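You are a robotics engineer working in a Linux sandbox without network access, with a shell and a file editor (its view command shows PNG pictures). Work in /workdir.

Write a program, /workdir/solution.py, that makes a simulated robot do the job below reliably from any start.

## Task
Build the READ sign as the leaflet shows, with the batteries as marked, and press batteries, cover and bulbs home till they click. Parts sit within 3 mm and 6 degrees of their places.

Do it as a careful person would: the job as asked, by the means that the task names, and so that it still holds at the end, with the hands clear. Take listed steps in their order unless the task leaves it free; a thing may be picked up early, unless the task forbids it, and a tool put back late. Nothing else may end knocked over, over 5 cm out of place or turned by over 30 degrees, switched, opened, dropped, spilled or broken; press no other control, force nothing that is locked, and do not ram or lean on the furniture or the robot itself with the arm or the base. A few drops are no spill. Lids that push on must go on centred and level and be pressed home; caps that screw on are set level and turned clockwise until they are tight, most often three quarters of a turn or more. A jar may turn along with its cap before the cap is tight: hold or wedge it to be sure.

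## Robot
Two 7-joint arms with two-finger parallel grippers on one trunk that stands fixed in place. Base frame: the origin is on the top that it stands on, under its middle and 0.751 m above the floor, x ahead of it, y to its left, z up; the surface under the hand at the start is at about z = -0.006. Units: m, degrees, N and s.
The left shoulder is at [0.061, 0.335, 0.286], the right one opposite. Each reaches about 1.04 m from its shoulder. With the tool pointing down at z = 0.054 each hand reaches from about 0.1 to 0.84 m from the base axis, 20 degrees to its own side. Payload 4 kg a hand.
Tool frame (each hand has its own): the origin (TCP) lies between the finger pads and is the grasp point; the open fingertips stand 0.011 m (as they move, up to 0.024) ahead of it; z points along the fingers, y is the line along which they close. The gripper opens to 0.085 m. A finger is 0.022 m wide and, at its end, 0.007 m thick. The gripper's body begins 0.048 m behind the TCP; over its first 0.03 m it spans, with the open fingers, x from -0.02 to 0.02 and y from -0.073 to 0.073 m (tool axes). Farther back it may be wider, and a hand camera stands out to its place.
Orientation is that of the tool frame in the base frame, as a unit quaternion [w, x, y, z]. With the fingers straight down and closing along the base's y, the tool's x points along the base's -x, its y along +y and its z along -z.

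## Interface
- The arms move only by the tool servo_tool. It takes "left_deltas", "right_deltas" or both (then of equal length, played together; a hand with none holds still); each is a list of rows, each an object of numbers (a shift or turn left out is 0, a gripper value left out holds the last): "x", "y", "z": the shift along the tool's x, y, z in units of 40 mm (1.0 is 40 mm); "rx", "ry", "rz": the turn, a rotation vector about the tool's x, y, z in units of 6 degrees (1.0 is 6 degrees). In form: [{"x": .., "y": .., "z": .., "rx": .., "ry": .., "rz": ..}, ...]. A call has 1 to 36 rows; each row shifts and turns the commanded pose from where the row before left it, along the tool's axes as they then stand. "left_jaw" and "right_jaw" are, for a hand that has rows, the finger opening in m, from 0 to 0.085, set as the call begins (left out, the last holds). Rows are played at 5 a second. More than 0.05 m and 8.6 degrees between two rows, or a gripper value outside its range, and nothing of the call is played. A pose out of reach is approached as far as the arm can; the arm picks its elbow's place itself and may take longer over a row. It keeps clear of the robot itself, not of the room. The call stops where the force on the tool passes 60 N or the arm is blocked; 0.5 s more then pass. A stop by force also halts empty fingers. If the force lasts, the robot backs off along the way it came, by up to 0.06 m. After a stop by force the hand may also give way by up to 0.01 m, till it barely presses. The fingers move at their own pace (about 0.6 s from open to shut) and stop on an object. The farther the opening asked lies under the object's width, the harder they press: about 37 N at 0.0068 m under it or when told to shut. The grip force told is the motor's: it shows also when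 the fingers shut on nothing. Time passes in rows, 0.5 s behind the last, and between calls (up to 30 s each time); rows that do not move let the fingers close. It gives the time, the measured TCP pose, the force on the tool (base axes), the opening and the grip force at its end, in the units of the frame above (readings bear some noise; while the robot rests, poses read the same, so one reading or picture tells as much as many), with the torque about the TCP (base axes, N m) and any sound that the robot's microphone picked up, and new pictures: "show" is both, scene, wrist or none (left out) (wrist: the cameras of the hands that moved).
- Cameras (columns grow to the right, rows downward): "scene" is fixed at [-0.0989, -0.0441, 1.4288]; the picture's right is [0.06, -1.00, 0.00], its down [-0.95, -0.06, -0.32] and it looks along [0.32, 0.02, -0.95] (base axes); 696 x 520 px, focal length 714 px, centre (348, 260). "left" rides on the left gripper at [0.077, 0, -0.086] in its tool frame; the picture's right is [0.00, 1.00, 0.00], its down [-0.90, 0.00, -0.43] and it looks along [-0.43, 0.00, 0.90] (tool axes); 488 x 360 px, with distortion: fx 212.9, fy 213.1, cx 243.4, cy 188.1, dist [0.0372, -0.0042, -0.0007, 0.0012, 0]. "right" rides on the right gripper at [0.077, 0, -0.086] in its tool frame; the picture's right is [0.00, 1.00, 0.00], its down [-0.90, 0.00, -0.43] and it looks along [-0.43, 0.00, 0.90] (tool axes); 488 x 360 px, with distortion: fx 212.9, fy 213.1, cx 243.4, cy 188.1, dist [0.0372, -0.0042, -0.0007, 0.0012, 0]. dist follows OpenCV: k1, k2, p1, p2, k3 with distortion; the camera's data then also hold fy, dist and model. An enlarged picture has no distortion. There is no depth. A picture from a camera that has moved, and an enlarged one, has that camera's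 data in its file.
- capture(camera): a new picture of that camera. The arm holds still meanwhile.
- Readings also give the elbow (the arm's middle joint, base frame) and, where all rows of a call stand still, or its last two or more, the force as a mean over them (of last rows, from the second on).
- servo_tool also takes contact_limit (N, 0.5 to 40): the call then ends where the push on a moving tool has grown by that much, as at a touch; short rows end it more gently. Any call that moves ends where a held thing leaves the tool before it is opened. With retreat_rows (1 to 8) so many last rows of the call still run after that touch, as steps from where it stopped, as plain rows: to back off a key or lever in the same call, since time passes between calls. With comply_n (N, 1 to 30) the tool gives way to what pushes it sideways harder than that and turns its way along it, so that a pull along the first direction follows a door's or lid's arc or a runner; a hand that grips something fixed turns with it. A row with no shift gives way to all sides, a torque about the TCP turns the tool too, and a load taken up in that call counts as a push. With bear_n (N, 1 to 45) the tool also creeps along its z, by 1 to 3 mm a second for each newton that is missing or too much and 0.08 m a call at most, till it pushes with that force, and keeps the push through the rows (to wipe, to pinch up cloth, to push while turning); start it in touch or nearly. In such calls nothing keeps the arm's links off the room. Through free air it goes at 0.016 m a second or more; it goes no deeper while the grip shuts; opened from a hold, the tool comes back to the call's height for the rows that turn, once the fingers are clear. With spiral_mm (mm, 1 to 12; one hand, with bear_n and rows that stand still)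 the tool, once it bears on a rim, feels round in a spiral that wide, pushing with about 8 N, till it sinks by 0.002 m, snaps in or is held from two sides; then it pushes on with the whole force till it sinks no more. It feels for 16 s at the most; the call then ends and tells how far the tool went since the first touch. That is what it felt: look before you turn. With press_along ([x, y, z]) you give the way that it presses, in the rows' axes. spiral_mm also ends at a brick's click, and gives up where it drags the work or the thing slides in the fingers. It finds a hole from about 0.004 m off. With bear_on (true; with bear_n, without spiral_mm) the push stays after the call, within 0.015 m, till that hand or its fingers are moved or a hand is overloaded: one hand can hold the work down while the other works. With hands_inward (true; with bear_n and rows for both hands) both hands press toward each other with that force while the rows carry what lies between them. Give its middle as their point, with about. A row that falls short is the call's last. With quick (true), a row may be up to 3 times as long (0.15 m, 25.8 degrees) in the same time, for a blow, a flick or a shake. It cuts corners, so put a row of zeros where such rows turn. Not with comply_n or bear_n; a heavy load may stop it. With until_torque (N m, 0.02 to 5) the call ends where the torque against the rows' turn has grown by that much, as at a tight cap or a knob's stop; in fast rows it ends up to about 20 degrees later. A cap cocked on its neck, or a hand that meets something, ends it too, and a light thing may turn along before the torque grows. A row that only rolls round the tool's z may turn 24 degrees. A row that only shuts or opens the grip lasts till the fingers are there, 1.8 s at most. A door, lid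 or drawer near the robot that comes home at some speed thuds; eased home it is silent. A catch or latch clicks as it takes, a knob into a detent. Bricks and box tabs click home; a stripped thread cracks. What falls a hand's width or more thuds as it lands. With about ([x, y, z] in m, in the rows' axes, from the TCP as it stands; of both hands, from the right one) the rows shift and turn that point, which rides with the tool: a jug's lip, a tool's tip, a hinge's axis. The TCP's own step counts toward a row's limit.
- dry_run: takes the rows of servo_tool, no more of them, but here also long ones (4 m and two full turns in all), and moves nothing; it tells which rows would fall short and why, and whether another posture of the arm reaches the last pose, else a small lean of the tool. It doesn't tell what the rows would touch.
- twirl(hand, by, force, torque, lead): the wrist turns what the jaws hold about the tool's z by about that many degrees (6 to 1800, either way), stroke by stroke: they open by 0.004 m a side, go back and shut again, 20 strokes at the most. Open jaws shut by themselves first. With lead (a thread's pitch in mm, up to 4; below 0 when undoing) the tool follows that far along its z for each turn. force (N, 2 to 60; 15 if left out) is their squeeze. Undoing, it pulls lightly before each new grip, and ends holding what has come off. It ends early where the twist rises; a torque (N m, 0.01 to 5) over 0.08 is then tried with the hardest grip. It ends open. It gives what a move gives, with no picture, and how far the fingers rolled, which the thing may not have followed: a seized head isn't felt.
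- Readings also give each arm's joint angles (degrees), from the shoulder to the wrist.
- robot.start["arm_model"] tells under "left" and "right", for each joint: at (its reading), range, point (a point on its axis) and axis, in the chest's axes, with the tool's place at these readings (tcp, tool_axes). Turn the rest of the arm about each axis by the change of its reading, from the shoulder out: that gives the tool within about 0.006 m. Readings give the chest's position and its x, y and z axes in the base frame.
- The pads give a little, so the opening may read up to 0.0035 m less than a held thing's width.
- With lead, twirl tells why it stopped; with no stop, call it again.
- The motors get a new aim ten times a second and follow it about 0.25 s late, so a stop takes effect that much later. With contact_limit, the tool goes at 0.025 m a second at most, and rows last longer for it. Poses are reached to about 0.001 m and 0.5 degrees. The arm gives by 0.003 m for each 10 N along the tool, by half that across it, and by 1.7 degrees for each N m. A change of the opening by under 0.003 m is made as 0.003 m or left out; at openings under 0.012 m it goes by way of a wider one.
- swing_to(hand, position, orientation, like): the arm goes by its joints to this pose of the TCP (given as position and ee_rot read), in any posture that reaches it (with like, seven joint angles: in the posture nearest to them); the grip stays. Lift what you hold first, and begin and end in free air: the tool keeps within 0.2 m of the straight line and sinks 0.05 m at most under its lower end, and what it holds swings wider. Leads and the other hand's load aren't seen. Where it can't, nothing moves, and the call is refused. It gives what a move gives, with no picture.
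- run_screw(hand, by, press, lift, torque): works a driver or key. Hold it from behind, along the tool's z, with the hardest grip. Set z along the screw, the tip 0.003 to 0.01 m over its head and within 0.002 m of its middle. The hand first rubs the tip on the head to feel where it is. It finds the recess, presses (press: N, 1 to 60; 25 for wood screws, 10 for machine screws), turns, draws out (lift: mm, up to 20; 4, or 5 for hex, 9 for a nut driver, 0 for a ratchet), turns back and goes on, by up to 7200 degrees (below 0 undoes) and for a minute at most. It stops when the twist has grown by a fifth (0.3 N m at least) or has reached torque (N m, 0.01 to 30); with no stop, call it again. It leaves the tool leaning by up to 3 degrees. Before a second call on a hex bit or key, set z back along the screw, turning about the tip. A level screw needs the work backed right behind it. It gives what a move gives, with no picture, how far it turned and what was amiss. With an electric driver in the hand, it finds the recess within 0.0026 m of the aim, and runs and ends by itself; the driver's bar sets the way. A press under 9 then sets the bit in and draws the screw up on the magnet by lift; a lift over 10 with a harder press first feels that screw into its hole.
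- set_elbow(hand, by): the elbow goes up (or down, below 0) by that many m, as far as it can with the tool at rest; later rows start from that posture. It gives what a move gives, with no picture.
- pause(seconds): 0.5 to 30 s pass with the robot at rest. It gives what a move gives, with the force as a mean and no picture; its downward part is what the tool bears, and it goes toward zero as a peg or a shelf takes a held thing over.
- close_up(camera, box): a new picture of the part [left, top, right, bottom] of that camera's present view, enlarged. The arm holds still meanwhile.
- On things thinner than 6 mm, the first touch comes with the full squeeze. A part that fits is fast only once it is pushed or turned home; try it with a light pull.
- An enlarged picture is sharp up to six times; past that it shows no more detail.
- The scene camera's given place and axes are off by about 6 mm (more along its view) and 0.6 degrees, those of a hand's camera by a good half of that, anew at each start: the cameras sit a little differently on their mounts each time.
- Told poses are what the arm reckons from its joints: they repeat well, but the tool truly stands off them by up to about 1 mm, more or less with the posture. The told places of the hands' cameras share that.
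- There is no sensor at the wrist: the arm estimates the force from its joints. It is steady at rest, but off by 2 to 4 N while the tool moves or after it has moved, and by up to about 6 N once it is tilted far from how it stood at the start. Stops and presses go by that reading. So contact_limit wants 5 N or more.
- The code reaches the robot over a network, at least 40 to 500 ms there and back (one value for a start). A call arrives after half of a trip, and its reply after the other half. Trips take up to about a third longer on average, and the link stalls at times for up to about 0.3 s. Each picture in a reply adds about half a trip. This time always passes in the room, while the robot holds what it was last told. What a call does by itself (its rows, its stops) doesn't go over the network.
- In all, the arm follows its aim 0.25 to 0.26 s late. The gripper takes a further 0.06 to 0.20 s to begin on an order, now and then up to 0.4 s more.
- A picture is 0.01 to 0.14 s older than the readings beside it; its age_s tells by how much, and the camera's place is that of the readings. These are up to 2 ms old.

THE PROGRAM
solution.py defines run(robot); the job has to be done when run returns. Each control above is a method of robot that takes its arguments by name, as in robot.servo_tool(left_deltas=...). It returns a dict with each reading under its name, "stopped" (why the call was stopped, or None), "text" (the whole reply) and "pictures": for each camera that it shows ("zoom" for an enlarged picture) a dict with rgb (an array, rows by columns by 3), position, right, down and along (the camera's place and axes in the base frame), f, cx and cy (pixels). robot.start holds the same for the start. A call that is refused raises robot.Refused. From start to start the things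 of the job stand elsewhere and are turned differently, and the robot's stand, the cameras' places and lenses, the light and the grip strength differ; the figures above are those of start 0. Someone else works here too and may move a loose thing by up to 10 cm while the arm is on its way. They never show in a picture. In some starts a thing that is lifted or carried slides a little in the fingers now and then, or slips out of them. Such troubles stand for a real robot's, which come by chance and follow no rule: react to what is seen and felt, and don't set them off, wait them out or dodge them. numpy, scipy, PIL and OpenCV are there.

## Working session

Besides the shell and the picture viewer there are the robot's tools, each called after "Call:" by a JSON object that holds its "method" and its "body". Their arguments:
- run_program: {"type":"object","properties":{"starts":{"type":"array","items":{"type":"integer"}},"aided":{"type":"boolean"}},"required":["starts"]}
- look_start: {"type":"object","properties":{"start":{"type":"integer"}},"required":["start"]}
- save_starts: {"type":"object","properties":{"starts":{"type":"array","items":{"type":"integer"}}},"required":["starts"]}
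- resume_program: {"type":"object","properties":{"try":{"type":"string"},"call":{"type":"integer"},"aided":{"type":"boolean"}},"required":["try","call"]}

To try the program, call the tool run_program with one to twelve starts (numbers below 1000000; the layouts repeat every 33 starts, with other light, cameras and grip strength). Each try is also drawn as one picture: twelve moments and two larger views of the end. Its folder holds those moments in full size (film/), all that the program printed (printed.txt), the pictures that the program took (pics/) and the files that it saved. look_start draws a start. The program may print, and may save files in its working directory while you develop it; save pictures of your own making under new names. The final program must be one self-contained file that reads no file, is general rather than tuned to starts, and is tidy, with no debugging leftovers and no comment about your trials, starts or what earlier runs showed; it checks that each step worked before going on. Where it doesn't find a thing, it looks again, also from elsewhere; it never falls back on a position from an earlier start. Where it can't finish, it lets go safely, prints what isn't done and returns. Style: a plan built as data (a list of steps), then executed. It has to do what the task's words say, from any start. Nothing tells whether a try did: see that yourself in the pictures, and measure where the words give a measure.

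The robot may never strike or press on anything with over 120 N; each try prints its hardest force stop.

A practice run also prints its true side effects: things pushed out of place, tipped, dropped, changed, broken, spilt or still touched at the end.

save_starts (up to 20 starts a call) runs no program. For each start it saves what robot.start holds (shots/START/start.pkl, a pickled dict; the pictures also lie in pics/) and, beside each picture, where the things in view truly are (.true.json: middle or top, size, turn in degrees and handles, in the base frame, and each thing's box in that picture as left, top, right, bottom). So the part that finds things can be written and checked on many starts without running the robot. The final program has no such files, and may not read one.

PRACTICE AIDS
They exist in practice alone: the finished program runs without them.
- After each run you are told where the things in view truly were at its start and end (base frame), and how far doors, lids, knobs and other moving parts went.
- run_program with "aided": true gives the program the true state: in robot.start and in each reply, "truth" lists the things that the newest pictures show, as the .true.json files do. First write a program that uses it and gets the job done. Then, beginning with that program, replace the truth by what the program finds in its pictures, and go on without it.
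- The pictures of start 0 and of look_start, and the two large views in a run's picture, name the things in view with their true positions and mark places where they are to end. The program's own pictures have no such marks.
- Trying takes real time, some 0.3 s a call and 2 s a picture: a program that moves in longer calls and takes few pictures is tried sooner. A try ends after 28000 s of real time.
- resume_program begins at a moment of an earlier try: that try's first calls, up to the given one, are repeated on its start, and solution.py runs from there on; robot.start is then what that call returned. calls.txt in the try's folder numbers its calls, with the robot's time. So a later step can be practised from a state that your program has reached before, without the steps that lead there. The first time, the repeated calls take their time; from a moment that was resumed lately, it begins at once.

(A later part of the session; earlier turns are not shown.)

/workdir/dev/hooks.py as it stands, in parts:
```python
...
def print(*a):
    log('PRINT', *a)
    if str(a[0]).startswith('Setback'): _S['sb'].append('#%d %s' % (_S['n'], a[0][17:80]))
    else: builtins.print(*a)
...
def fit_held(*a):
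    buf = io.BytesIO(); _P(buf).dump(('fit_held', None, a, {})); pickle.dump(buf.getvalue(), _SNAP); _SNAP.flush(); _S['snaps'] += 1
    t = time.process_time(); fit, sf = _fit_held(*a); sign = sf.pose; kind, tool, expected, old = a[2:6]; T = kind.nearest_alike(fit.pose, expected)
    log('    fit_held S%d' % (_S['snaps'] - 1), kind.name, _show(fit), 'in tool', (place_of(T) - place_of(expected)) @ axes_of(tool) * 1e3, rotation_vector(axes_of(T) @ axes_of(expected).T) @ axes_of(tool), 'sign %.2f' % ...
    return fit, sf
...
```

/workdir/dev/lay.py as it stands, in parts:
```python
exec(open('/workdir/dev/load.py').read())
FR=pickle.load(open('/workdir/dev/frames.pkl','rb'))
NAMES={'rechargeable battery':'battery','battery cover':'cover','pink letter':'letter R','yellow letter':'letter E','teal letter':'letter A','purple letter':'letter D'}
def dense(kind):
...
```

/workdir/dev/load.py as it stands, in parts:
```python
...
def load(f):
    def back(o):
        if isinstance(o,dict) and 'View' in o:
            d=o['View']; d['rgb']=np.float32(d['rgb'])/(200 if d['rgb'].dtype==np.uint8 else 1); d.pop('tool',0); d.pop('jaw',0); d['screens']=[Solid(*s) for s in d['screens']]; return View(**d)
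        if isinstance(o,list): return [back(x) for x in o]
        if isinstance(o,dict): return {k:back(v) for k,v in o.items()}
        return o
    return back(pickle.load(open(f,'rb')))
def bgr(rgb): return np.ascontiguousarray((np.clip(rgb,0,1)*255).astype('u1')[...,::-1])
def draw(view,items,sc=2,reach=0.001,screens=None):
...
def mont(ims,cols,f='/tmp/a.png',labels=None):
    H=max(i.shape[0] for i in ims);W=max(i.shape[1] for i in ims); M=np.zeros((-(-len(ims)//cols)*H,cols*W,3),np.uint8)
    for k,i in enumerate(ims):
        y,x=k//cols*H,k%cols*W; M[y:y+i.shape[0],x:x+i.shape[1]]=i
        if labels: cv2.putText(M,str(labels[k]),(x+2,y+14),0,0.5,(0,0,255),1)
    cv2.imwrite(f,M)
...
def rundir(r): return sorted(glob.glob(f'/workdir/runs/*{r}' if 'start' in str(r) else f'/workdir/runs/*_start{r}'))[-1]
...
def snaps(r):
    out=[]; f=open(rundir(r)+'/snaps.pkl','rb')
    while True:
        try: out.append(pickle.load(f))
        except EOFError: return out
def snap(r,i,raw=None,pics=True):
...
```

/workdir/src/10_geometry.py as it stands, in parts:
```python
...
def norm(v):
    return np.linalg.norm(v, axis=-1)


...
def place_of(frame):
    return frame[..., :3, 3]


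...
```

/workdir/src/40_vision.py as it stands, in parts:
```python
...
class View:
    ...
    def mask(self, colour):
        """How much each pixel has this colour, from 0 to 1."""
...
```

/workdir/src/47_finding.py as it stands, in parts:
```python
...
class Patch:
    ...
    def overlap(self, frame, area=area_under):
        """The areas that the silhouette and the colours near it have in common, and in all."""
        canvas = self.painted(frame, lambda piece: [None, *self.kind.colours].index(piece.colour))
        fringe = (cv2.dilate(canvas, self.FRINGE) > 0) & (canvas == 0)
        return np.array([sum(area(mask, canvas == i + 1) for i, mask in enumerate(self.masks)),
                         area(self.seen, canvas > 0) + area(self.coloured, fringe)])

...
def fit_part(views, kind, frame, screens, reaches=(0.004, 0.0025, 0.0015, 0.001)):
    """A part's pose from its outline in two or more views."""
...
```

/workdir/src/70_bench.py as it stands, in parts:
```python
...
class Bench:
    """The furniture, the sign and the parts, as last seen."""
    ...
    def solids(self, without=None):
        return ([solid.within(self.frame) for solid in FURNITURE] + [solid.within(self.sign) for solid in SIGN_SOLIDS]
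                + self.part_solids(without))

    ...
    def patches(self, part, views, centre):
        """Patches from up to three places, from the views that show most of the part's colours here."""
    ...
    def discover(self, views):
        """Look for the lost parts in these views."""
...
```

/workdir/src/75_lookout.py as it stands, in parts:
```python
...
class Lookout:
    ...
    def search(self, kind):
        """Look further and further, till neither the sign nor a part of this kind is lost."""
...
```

View /tmp/a.png

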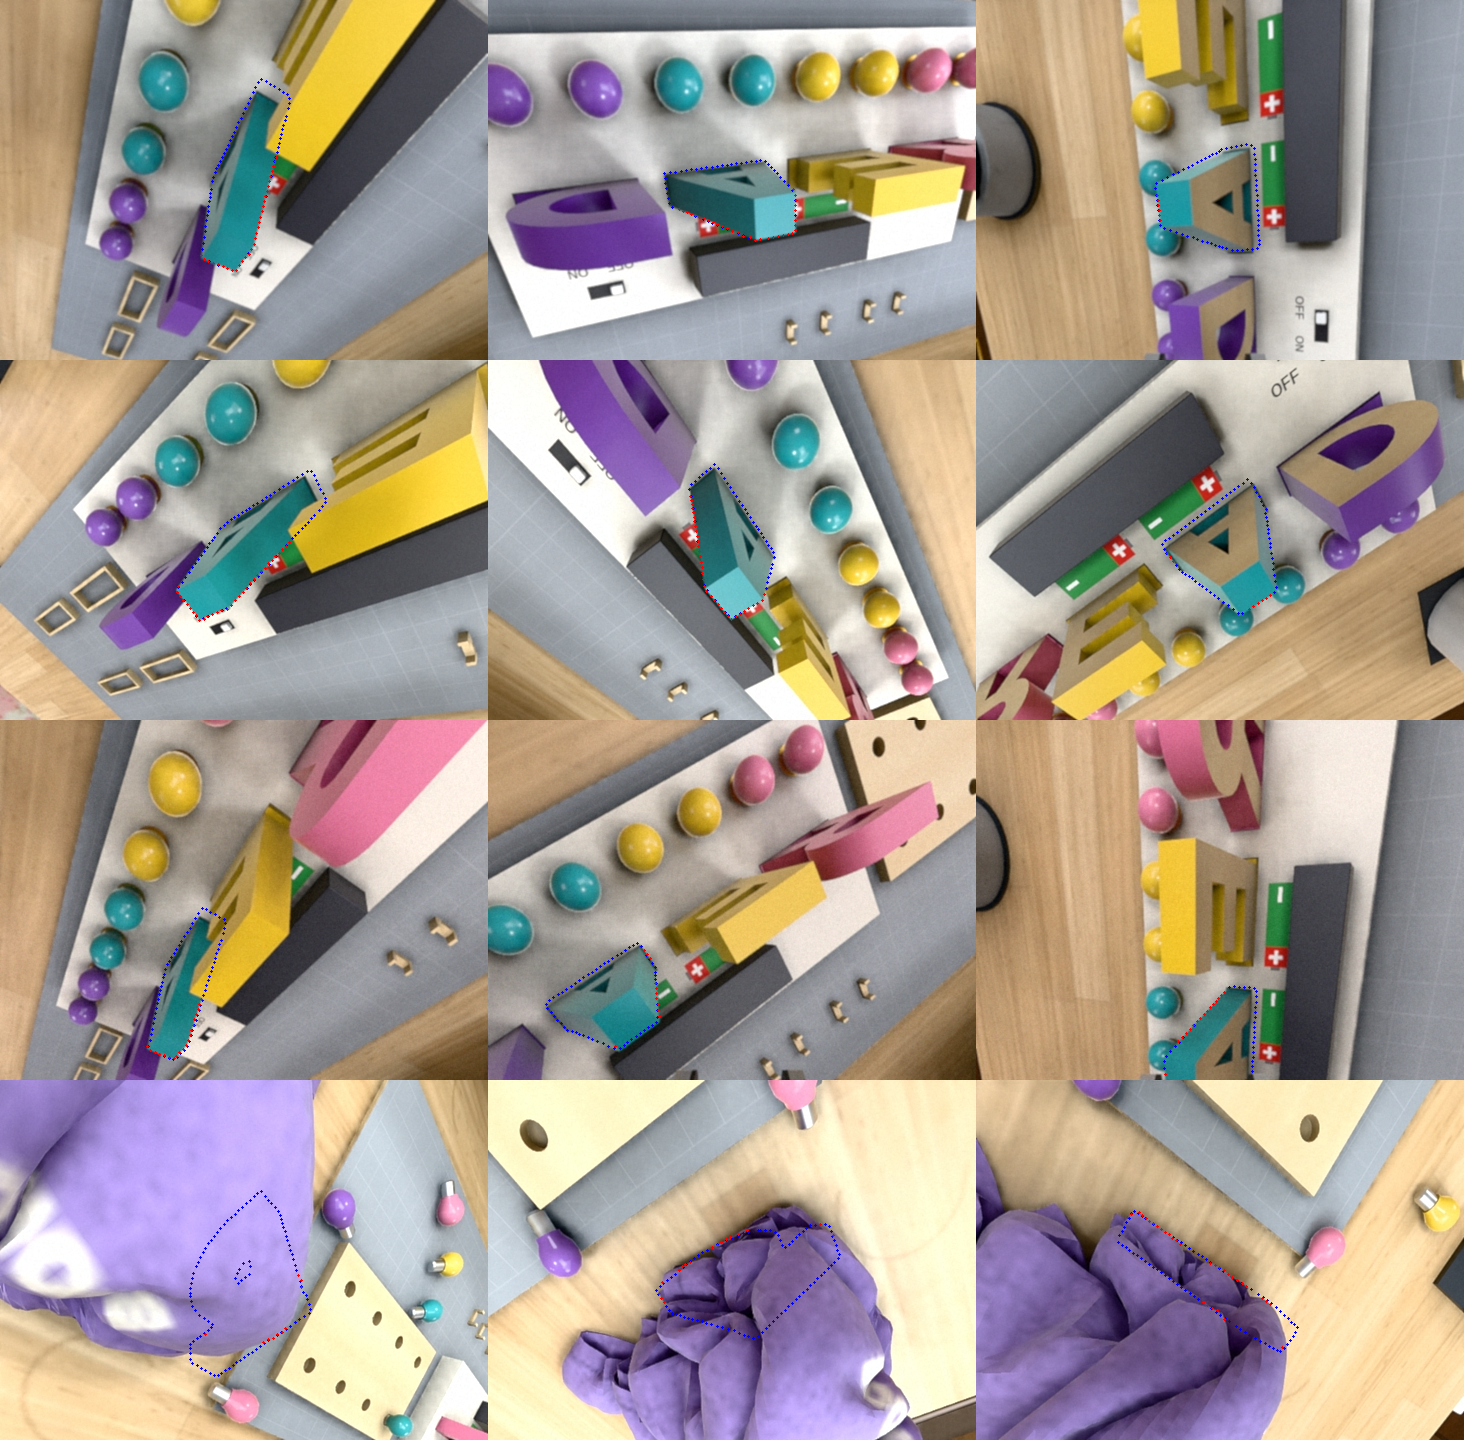

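```bash
cd /workdir && dev/lg 75 | grep -E "discover" | cut -c1-300; cat > /tmp/t.py <<'E'
exec(open('dev/load.py').read())
ims=[]
n,b,a=snap(68,74); p=[p for p in b.parts if p.kind.name=='letter R'][0]; views=a[0]; centre=place_of(p.pose)
near = [view for view in views if norm(place_of(view.camera) - centre) < view.focus / 650]
for q in b.patches(p,near,centre):
    print(q.share_seen,q.overlap(p.pose),norm(place_of(q.view.camera)-centre))
    ims.append(draw(q.view,[(p.kind.pieces,p.pose)],sc=1,reach=0)); ims.append(bgr(np.dstack([q.view.mask('pink')]*3)))
n,b,a=snap(75,1); p=[p for p in b.parts if p.kind.name=='letter D'][0]; views=a[0]
for o in b.parts:
    if 'letter' not in o.kind.name: o.is_carried=True
oc=Bench.candidates
def cc(s,part,views,centre):
    r=oc(s,part,views,centre)
    if r: print(part.kind.name,centre*1e3,[(place_of(f)*1e3,round(x,2)) for f,x in r[:1]])
    return r
Bench.candidates=cc
b.discover(views)
for q in b.patches(p,views,np.array([.288,-.245,.049])):
    ims.append(bgr(q.view.rgb)); ims.append(bgr(np.dstack([q.view.mask('purple')]*3)))
mont(ims,4)
E
OMP_NUM_THREADS=1 python3 /tmp/t.py
```

```text
 discover S1 . -> None <cover [ 492.1 -189.2 16.6] z[114 -6]> <letter R [ 284.3 -344.8 50.8] z[ 89 178]> <letter D [309.4 476.6 42.2] z[ 94 -92]> <letter E [ 389.2 -349.1 47.9] z[ 89 180]> <letter A [ 393.1 -249.1 48.7] z[ 93 176]> <pink bulb [241.8 419.5 12.3] z[ 69 -96]> <pink bulb [488.3 299.8 12
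 discover S70 . -> None 0s
 discover S72 . -> None <letter D [ 277.2 -240. 55.6] z[101 177]> 52s
0.6832687338501292 [ 565.56 2118.89] 0.40108114644315046
letter R [ 284.35 -343.36   69.79] [(array([ 284.35, -344.79,   51.26]), np.float64(0.88))]
letter D [ 291.9  -242.55   19.45] [(array([ 286.  , -243.7 ,   49.14]), np.float64(0.81))]
letter D [400.57 420.46  13.18] [(array([439.6 , 503.14,  33.13]), np.float64(0.71))]
letter D [ 267.87 -241.94   34.04] [(array([ 286.12, -244.55,   49.12]), np.float64(0.81))]
letter D [ 295.45 -243.19   57.39] [(array([ 288.64, -243.69,   50.14]), np.float64(0.78))]
letter D [ 285.47 -221.69   73.19] [(array([ 285.69, -245.71,   48.96]), np.float64(0.78))]
letter D [ 284.22 -242.52   86.65] [(array([ 285.54, -244.1 ,   47.84]), np.float64(0.8))]
letter D [ 260.59 -252.42    6.86] [(array([ 287.68, -244.58,   51.77]), np.float64(0.81))]
letter D [ 289.83 -270.22   32.29] [(array([ 285.75, -244.59,   49.14]), np.float64(0.8))]
letter D [ 283.27 -260.08   70.82] [(array([ 288.95, -244.23,   51.37]), np.float64(0.77))]
letter E [ 387.02 -344.15   25.32] [(array([ 389.14, -349.12,   48.01]), np.float64(0.92))]
letter A [ 389.6  -236.76    4.37] [(array([ 393.58, -248.24,   48.5 ]), np.float64(0.9))]
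```

View /tmp/a.png

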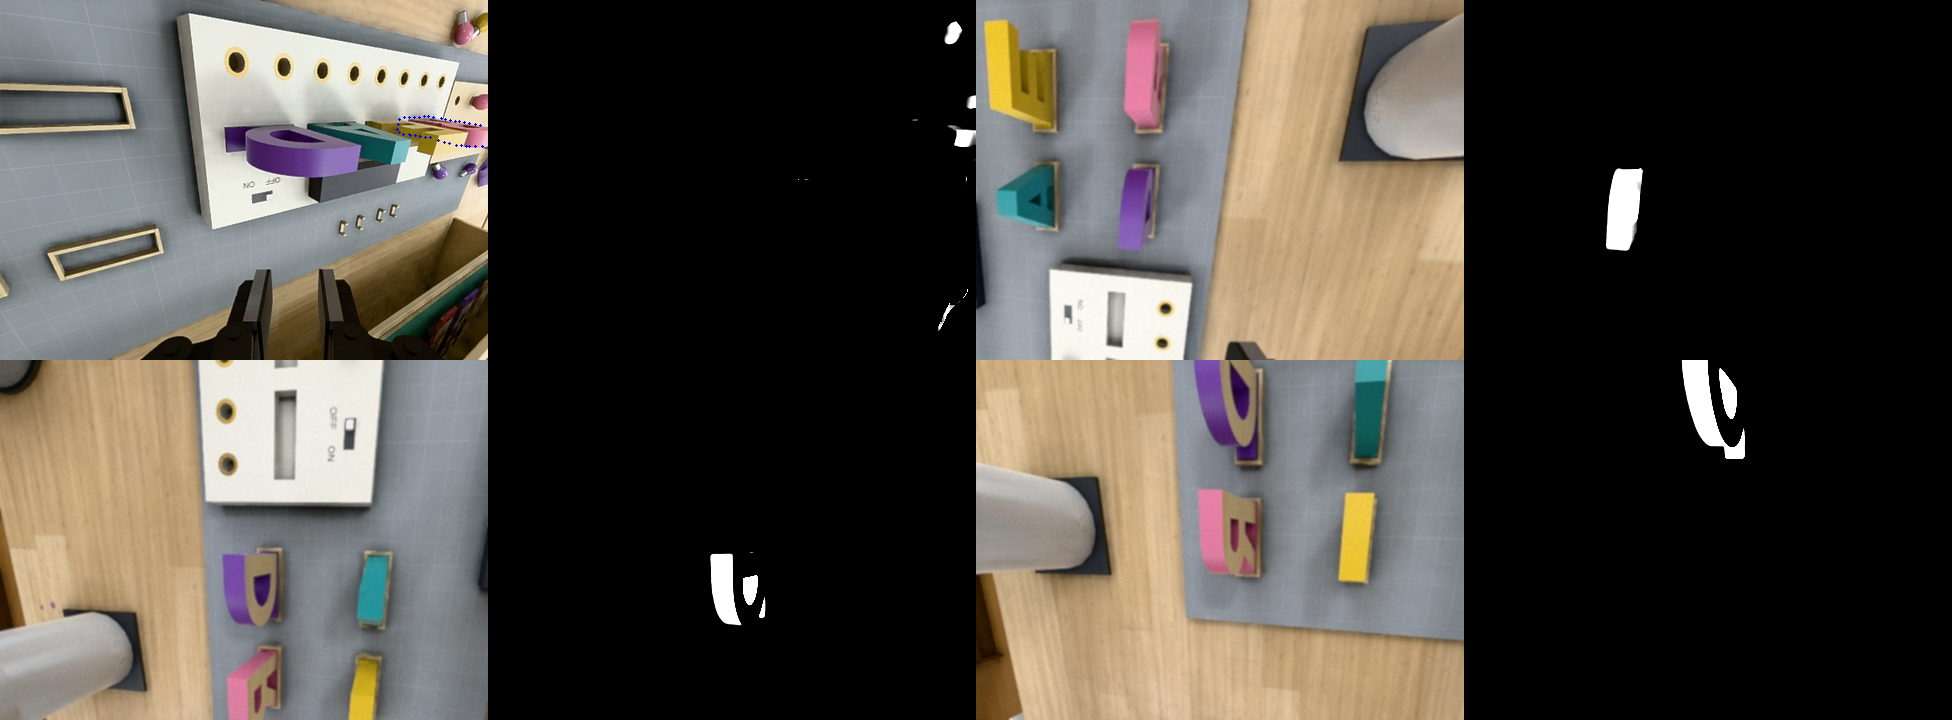

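```bash
cd /workdir && cat > /tmp/t.py <<'E'
exec(open('dev/load.py').read())
for r in sys.argv[1:]:
    S=snaps(r); L=open(rundir(r)+'/log.txt').read(); out=[]
    for i in re.findall(r'measure S(\d+) <letter',L):
        n,b,(p,views)=snap(r,int(i),S[int(i)])
        ft=fit_part(views,p.kind,p.pose,b.solids(p)); ft=fit_part(views,p.kind,ft.pose,b.solids(p))
        out.append('%s%d'%(p.kind.name[-1],100*ft.share))
    print(r,*out,flush=True)
E
(OMP_NUM_THREADS=1 python3 /tmp/t.py 62 66 67 68 69 70 & OMP_NUM_THREADS=1 python3 /tmp/t.py 71 73 74 75 76; wait); dev/lg 76 | grep -B14 -A3 "Setback" | sed -n 1,110p | cut -c1-190
```

```text
71 R93 R95 E97 E95 A96 A63 D94 D90 E78 R80 A79 E87 D80 A57 D81
62 R89 R97 E98 E92 A95 A56 D91 D85 E82 R80 A70 E86 D68 A52 D83
73 R97 R96 E99 E86 A96 A70 D93 D87 E79 R83 A79 E83 D82 A67 D88
66 R90 R96 E97 E94 A96 A59 D90 D85 E81 R81 A73 E85 D73 A57 D79
74 R90 R92 E98 E88 A94 A57 D89 D84 E72 R82 A67 E88 D70 A54 D82
75 R93 R91 E95 E93 A93 A59 D21 D97 D85 E76 R72 A76 E85 D84 A53 D79
67 R90 R94 E96 A96 E96 E32 E89 A92 A55 D93 D91 E84 R78 A78 E81 D80 A46 D71 A48 D73 A48 D72 A47 A72 D81 A51 A46 A47 A46 A46 A47 A47 A48 A49 A48 A48 A50
68 R91 R92 E96 E91 A96 A60 D94 D87 R88 D88 R86 D86 R86 D86 E87 R81 A66 E87 D81 A61 D82
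76 A94 R93 R97 E97 E86 A96 A59 D93 D85 E83 R75 A56 E80 D76 A50 D81 A50 D81 A52 D79 A50 A71 D84 A52 A51 A52 A52 A52 A51 A52 A51 A51 A51 A50 R74 A16
69 R93 R86 E92 E93 A95 A62 D93 D88 E82 R69 A70 E77 D80 A61 D82
70 R93 R98 E96 E96 A95 A57 D93 D94 E72 R79 A59 E86 D74 A54 D72 A56 D86
 #80 swing r t197 [379.2 -85.3 143.4] [ 31 26 0 106 -8 50 2] off0 w85.1 
 track_sign S2 . -> True 0s sign [0.4 1.1 0. ] 0.03
 measure S3 <battery [412.2 -52.6 11.9] z[89 85]> . -> True 1s
 review S4 . -> None 0s
 move S5 <battery [412.2 -52.6 11.9] z[89 85]> . . -> <right lean 0/0 w14+12 tip[ 3.5 0. -0. ] c6.0> 1s
 pick <right lean 0/0 w14+12 tip[ 3.5 0. -0. ] c6.0>
 #83 swing l t204 [269.7 559.8 300.2] [-42 1 5 106 0 72 78] off5 w85.1 
 #84 servo r t206 [379.2 -85.3 143.3] F[-1.6, 0.0, 2.2] w26.1 {'right_jaw': 0.026} 
 #85 swing r t214 [412.3 -52. 98.4] [ 39 33 2 103 -1 43 -130] off1 w26.1 
 review S6 . -> None 0s
 #88 servo r t217 [411.8 -52.7 48.4] F[-1.8, -0.1, 1.0] w26.1 
 #89 servo r t219 [411.9 -52.7 33.2] F[-1.2, 0.3, 2.1] w26.1 
 #90 servo r t221 [411.8 -52.7 33.1] F[-1.3, 0.2, 2.2] w0.0 {'right_jaw': 0.0} 
 #91 servo r t222 [411.7 -52.7 33.1] F[-1.3, 0.3, 2.2] w26.1 {'right_jaw': 0.026} 
PRINT Setback with the battery: the fingers missed it
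 #92 servo r t225 [412.1 -52.6 78.4] F[-1.8, -0.1, 1.2] w26.1 
 #93 swing r t228 [ 377.1 -179.9 133.8] [ 25 20 1 119 -1 40 -86] off0 w26.1 
 #94 swing r t237 [ 270.4 -560.4 300.1] [-37 1 11 106 0 72 78] off11 w26.1 
work_on seat0
 inspect <battery [412.2 -52.6 11.9] z[89 85]>
 #95 swing r t243 [389.4 -51.4 148.2] [ 60 32 -1 104 37 57 36] off1 w26.1 
 #98 swing r t248 [390.5 -54.2 148.2] [ 2 23 -45 133 99 16 100] off1 w26.1 
 #101 swing r t256 [380.6 -84.3 141.7] [ 31 26 0 106 -8 50 2] off0 w26.1 
 track_sign S7 . -> True 0s sign [ 0. -0. 0.] -0.03
 measure S8 <battery [412.2 -52.6 11.9] z[89 85]> . -> False 0s
 review S9 . -> None <battery None> 0s
PRINT Setback with the battery: the battery or something near it has moved
 #104 swing r t262 [ 269.8 -559.8 299.8] [-42 1 5 106 0 71 78] off5 w26.1 
work_on seat0
 #105 swing r t268 [340.8 -2.3 246.4] [69 26 0 92 29 75 41] off0 w26.1 
--
 #510 servo l t1233 [395.1 321.6 33.1] F[-1.0, -1.5, 0.2] w22.8 {'left_jaw': 0.0} 
 #511 servo l t1234 [395.2 321.7 48.2] F[-0.6, -1.9, -1.3] w22.8 
 #512 servo l t1237 [387.3 323.2 96.6] F[-0.6, -1.5, -0.7] w22.8 
 insert <left lean 9/64 w24+12 tip[ 8.3 0. -0.1] c10.1>
 goal_for S99 <left lean 9/64 w24+12 tip[ 8.3 0. -0.1] c10.1> . . 0.0028 -> . 0s
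 #513 swing l t1252 [224.1 76.8 216.8] [ 71 30 -18 103 32 88 -77] off0 w22.8 
 #514 swing l t1257 [242.4 -5. 96.4] [ 97 56 0 100 47 79 -160] off0 w22.8 
 #515 servo l t1259 [242.5 -5. 77.5] F[-2.6, -0.1, 1.0] w22.8 
 #516 swing r t1264 [287.7 10.4 183.6] [ 64 44 24 75 -17 95 22] off0 w28.4 
 #519 swing r t1268 [ 308. -100.5 184.8] [ 10 33 6 112 -44 76 -28] off0 w28.7 
 #520 swing r t1270 [ 315.8 -137.7 185.1] [ -9 32 0 125 -52 69 -42] off0 w28.4 
 #523 swing r t1278 [ 270.2 -559.9 300. ] [-42 1 5 106 0 72 78] off5 w28.4 
 fit_held S100 pink bulb <fit [44 53 20]/[70 82 23]> in tool [-0.3 -0.1 1.7] [ 0.8 -1.1 1.7] sign 0.94 [0.8 0.7] 0.03 1s
 goal_for S101 <left lean 9/65 w24+12 tip[ 6.9 -0. 1.3] c10.1> . . 0.0028 -> None 0s
PRINT Setback with the pink bulb: it does not go into its seat the way that it is held
 #526 servo l t1281 [236. -8.8 90.7] F[-1.8, -0.8, -1.2] w22.8 
 #527 servo l t1283 [236.1 -8.8 90.5] F[-1.9, -0.7, -1.1] w22.8 
goal_for S102 <left lean 9/65 w24+12 tip[ 6.9 -0. 1.3] c10.1> . . -> . 0s
--
 #678 servo l t1625 [277.6 132.5 115.5] F[-0.2, -1.0, -0.6] w23.8 
 insert <left lean 0/9 w24+12 tip[ 1.3 0. -7.4] c1.8>
 goal_for S132 <left lean 0/9 w24+12 tip[ 1.3 0. -7.4] c1.8> . . 0.0028 -> . 0s
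 #679 swing l t1630 [145.1 6.7 144.7] [ 75 18 -2 118 5 45 -81] off0 w23.8 
 #680 swing l t1632 [ 250.9 -119.7 102.8] [ 73 38 1 92 10 51 -109] off1 w23.8 
 #681 servo l t1634 [ 251.2 -120.1 83.8] F[-0.6, -2.4, 0.2] w23.8 
 #682 swing r t1639 [ 107.8 -349.6 400.9] [ 17 -26 -21 113 13 112 98] off0 w28.4 
 #683 swing r t1641 [ 110. -244. 392.1] [ 49 -12 -48 110 16 108 90] off1 w28.4 
 #684 swing r t1644 [ 56.6 -138.8 262.1] [ 90 18 -67 127 36 92 58] off0 w28.4 
 #687 swing r t1679 [ 59. -129.3 264.9] [ 72 17 -80 126 37 90 124] off0 w28.7 
 #690 swing r t1684 [ 55.9 -237.1 394.1] [ 43 -15 -57 106 8 110 133] off0 w28.7 
 #691 swing r t1686 [ 109.1 -344.8 402.6] [ 7 -28 -22 111 11 110 138] off3 w28.7 
 #692 swing r t1690 [ 270.2 -560.8 299.5] [-45 1 3 106 0 71 78] off3 w28.4 
 fit_held S133 teal bulb <fit [29 22 15]/[73 51 32]> in tool [ 0.3 -0.2 0. ] [ 0.6 -2.2 0.1] sign 0.95 [ 0.2 -0.1] -0.12 1s
PRINT Setback with the teal bulb: cannot make out the teal bulb in the fingers
 #695 servo l t1694 [ 248.6 -120.9 99.2] F[-0.8, -1.2, -1.6] w23.8 
 #696 servo l t1695 [ 249. -120.8 98.5] F[-0.7, -1.3, -1.4] w23.8 
goal_for S134 <left lean 0/9 w24+12 tip[ 1.3 0. -7.4] c1.8> . . -> None 0s
--
 #900 swing r t2233 [ 350.5 -124.7 179.1] [ 19 29 -2 99 -16 73 74] off2 w29.0 
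 track_sign S173 . -> True 0s sign [-0.2 1.5 0. ] 0.04
 measure S174 <letter A [ 305.9 -138.3 67.4] z[ 89 179]> . -> False 10s
 measure S175 <letter E [305.3 -58.3 68.1] z[ 89 179]> . -> True 3s
 review S176 . -> None 0s
work_on seat5
 inspect <letter A [ 305.9 -138.3 67.4] z[ 89 179]>
 #903 swing r t2250 [333.3 -97.4 197.9] [57 30 -2 97 23 79 80] off2 w29.0 
 #906 swing r t2261 [ 334.6 -179.6 196.6] [ 0 6 4 136 -51 44 -106] off4 w29.0 
 #909 swing r t2266 [ 301.7 -104.5 202.9] [ 35 23 0 101 -7 73 -61] off0 w29.0 
 track_sign S177 . -> True 0s sign [ 0.7 -0.3 0. ] 0.08
 measure S178 <letter D [ 306.3 -216.8 66.5] z[ 90 179]> . -> True 11s
 measure S179 <letter A [ 305.9 -138.3 67.4] z[ 89 179]> . -> False 8s
 review S180 . -> None 0s
PRINT Setback with the letter A: the letter A or something near it has moved
 #912 swing r t2294 [ 269.8 -559.8 301. ] [-40 1 7 106 0 72 78] off7 w29.0 
work_on seat5
 #913 swing r t2299 [251.7 -66.1 244.8] [ 48 26 -36 99 31 89 -1] off1 w29.0 
 #915 swing r t2305 [ 284.6 -221.8 247.1] [-13 -10 1 137 -38 56 -85] off1 w29.0 
 #917 swing r t2309 [ 341.4 -136.6 261.4] [ 25 19 -1 95 -7 82 -25] off1 w29.0 
 review S181 . -> None 0s
 discover S182 . -> None <letter A [ 307.9 -139.3 68.8] z[ 92 -179]> 8s
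 inspect <letter A [ 307.9 -139.3 68.8] z[ 92 -179]>
 #919 swing r t2321 [ 279.6 -131.1 206.7] [ 65 19 -2 112 25 71 12] off2 w29.0 
 #922 swing r t2329 [ 336.9 -180.4 198.8] [ 0 5 4 135 -50 45 -108] off4 w29.0 
 #925 swing r t2333 [324.8 -82.8 194.5] [ 36 30 0 92 -7 79 -92] off0 w29.0 
 track_sign S183 . -> True 0s sign [0.1 0.1 0. ] -0.01
 measure S184 <letter D [ 306.2 -216.9 65.9] z[ 90 179]> . -> True 12s
 measure S185 <letter A [ 307.9 -139.3 68.8] z[ 92 -179]> . -> False 9s
 review S186 . -> None 0s
PRINT Setback with the letter A: the letter A or something near it has moved
 #928 swing r t2364 [ 269.9 -560.1 300.2] [-41 1 6 106 0 72 77] off6 w29.0 
work_on seat5
 #929 swing r t2369 [253.7 -66.3 245.5] [ 48 26 -36 99 31 89 0] off2 w29.0 
 #931 swing r t2375 [ 287. -223.6 247.3] [-13 -10 1 136 -37 56 -85] off1 w29.0 
 #933 swing r t2380 [ 343.4 -138.3 261.6] [ 25 19 -1 94 -7 82 -24] off1 w29.0 
 review S187 . -> None 0s
 discover S188 . -> None <letter A [ 307.8 -138.8 70. ] z[ 91 178]> 8s
 inspect <letter A [ 307.8 -138.8 70. ] z[ 91 178]>
 #935 swing r t2391 [ 279.4 -129.9 207.7] [ 66 19 -1 112 25 71 12] off1 w29.0 
 #938 swing r t2399 [ 336.4 -180.7 200.3] [ 1 5 6 135 -50 45 -108] off6 w29.0 
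```

```bash
cd /workdir && dev/lg 76 | grep -v '^ #' | tail -22 | cut -c1-170; cat > /tmp/t.py <<'E'
exec(open('dev/load.py').read())
ims=[]
n,b,a=snap(76,133)
close,wide,kind,tool,expected,sign,screens=a
ft,sf=fit_held(*a)
for v in close: ims.append(draw(v,[(kind.pieces,ft.pose)],sc=1,screens=v.screens+screens))
mont(ims,3)
E
OMP_NUM_THREADS=1 python3 /tmp/t.py; grep -h "fit_held" runs/026_*/log.txt | python3 -c "
import sys,re,numpy as np,collections
d=collections.defaultdict(list)
for l in sys.stdin:
    m=re.search(r'S\d+ (.*) <fit \[(.*?)\]/\[(.*?)\]',l); d[m.group(1)].append(int(100*sum(map(int,m.group(2).split()))/sum(map(int,m.group(3).split()))))
for k in d: print(k,sorted(d[k]))"
```

```text
work_on seat5
 review S253 . -> None 0s
 discover S254 . -> None <letter A [ 306.9 -139. 69.8] z[ 92 -178]> 8s
 inspect <letter A [ 306.9 -139. 69.8] z[ 92 -178]>
 track_sign S255 . -> True 0s sign [-0. 0.2 0. ] 0.01
 measure S256 <letter A [ 306.9 -139. 69.8] z[ 92 -178]> . -> False 8s
 review S257 . -> None <letter R None> 0s
PRINT Setback with the letter A: the letter A or something near it has moved
work_on seat3
 review S258 . -> None 0s
 discover S259 . -> None <letter R [308. 20.2 67.4] z[ 91 179]> <letter A [ 297.7 -135.1 74.8] z[ 90 154]> 4s
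 inspect <letter R [308. 20.2 67.4] z[ 91 179]>
 track_sign S260 . -> True 0s sign [-0.3 -1. 0. ] -0.16
 measure S261 <letter R [306.8 20.6 67.6] z[ 89 179]> . -> True 3s
 review S262 . -> None 0s
work_on seat5
 inspect <letter A [ 297.7 -135.1 74.8] z[ 90 154]>
 track_sign S263 . -> True 0s sign [0.3 0.4 0. ] 0.15
 measure S264 <letter A [ 306.2 -138. 66.9] z[ 89 179]> . -> True 10s
 review S265 . -> None 0s
finish 
PRINT The sign is built.
battery [70, 73, 76, 77, 79, 82, 84, 85, 85, 86, 86, 86, 86, 88, 88, 90, 90, 91, 91, 93, 93, 93, 95, 95, 97]
cover [53, 57, 60, 60, 60, 62, 63, 63, 63, 63, 64, 65, 67, 68, 71]
letter R [88, 89, 90, 91, 91, 92, 92, 92, 93, 93, 93, 94, 94, 94, 96]
letter E [91, 91, 92, 92, 93, 95, 95, 95, 96, 97, 98]
letter A [70, 85, 86, 87, 92, 93, 93, 94, 95, 96, 97, 98]
letter D [78, 85, 87, 89, 90, 91, 93, 94, 95, 95, 96]
pink bulb [50, 52, 54, 59, 61, 63, 63, 64, 64, 66, 66, 67, 68, 69, 70, 71, 72, 74, 75, 76, 76, 76, 79, 82, 83]
yellow bulb [65, 66, 69, 69, 71, 71, 73, 74, 74, 75, 75, 75, 76, 77, 78, 79, 80, 80, 83, 86, 86, 87, 87, 90]
teal bulb [42, 53, 58, 58, 59, 61, 61, 63, 63, 64, 64, 64, 65, 65, 65, 65, 65, 66, 68, 70, 70, 72, 73, 73, 73, 74, 78]
purple bulb [57, 61, 61, 62, 63, 64, 66, 66, 67, 67, 67, 69, 70, 70, 70, 70, 70, 71, 71, 72, 72, 72, 73, 76, 79]
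```

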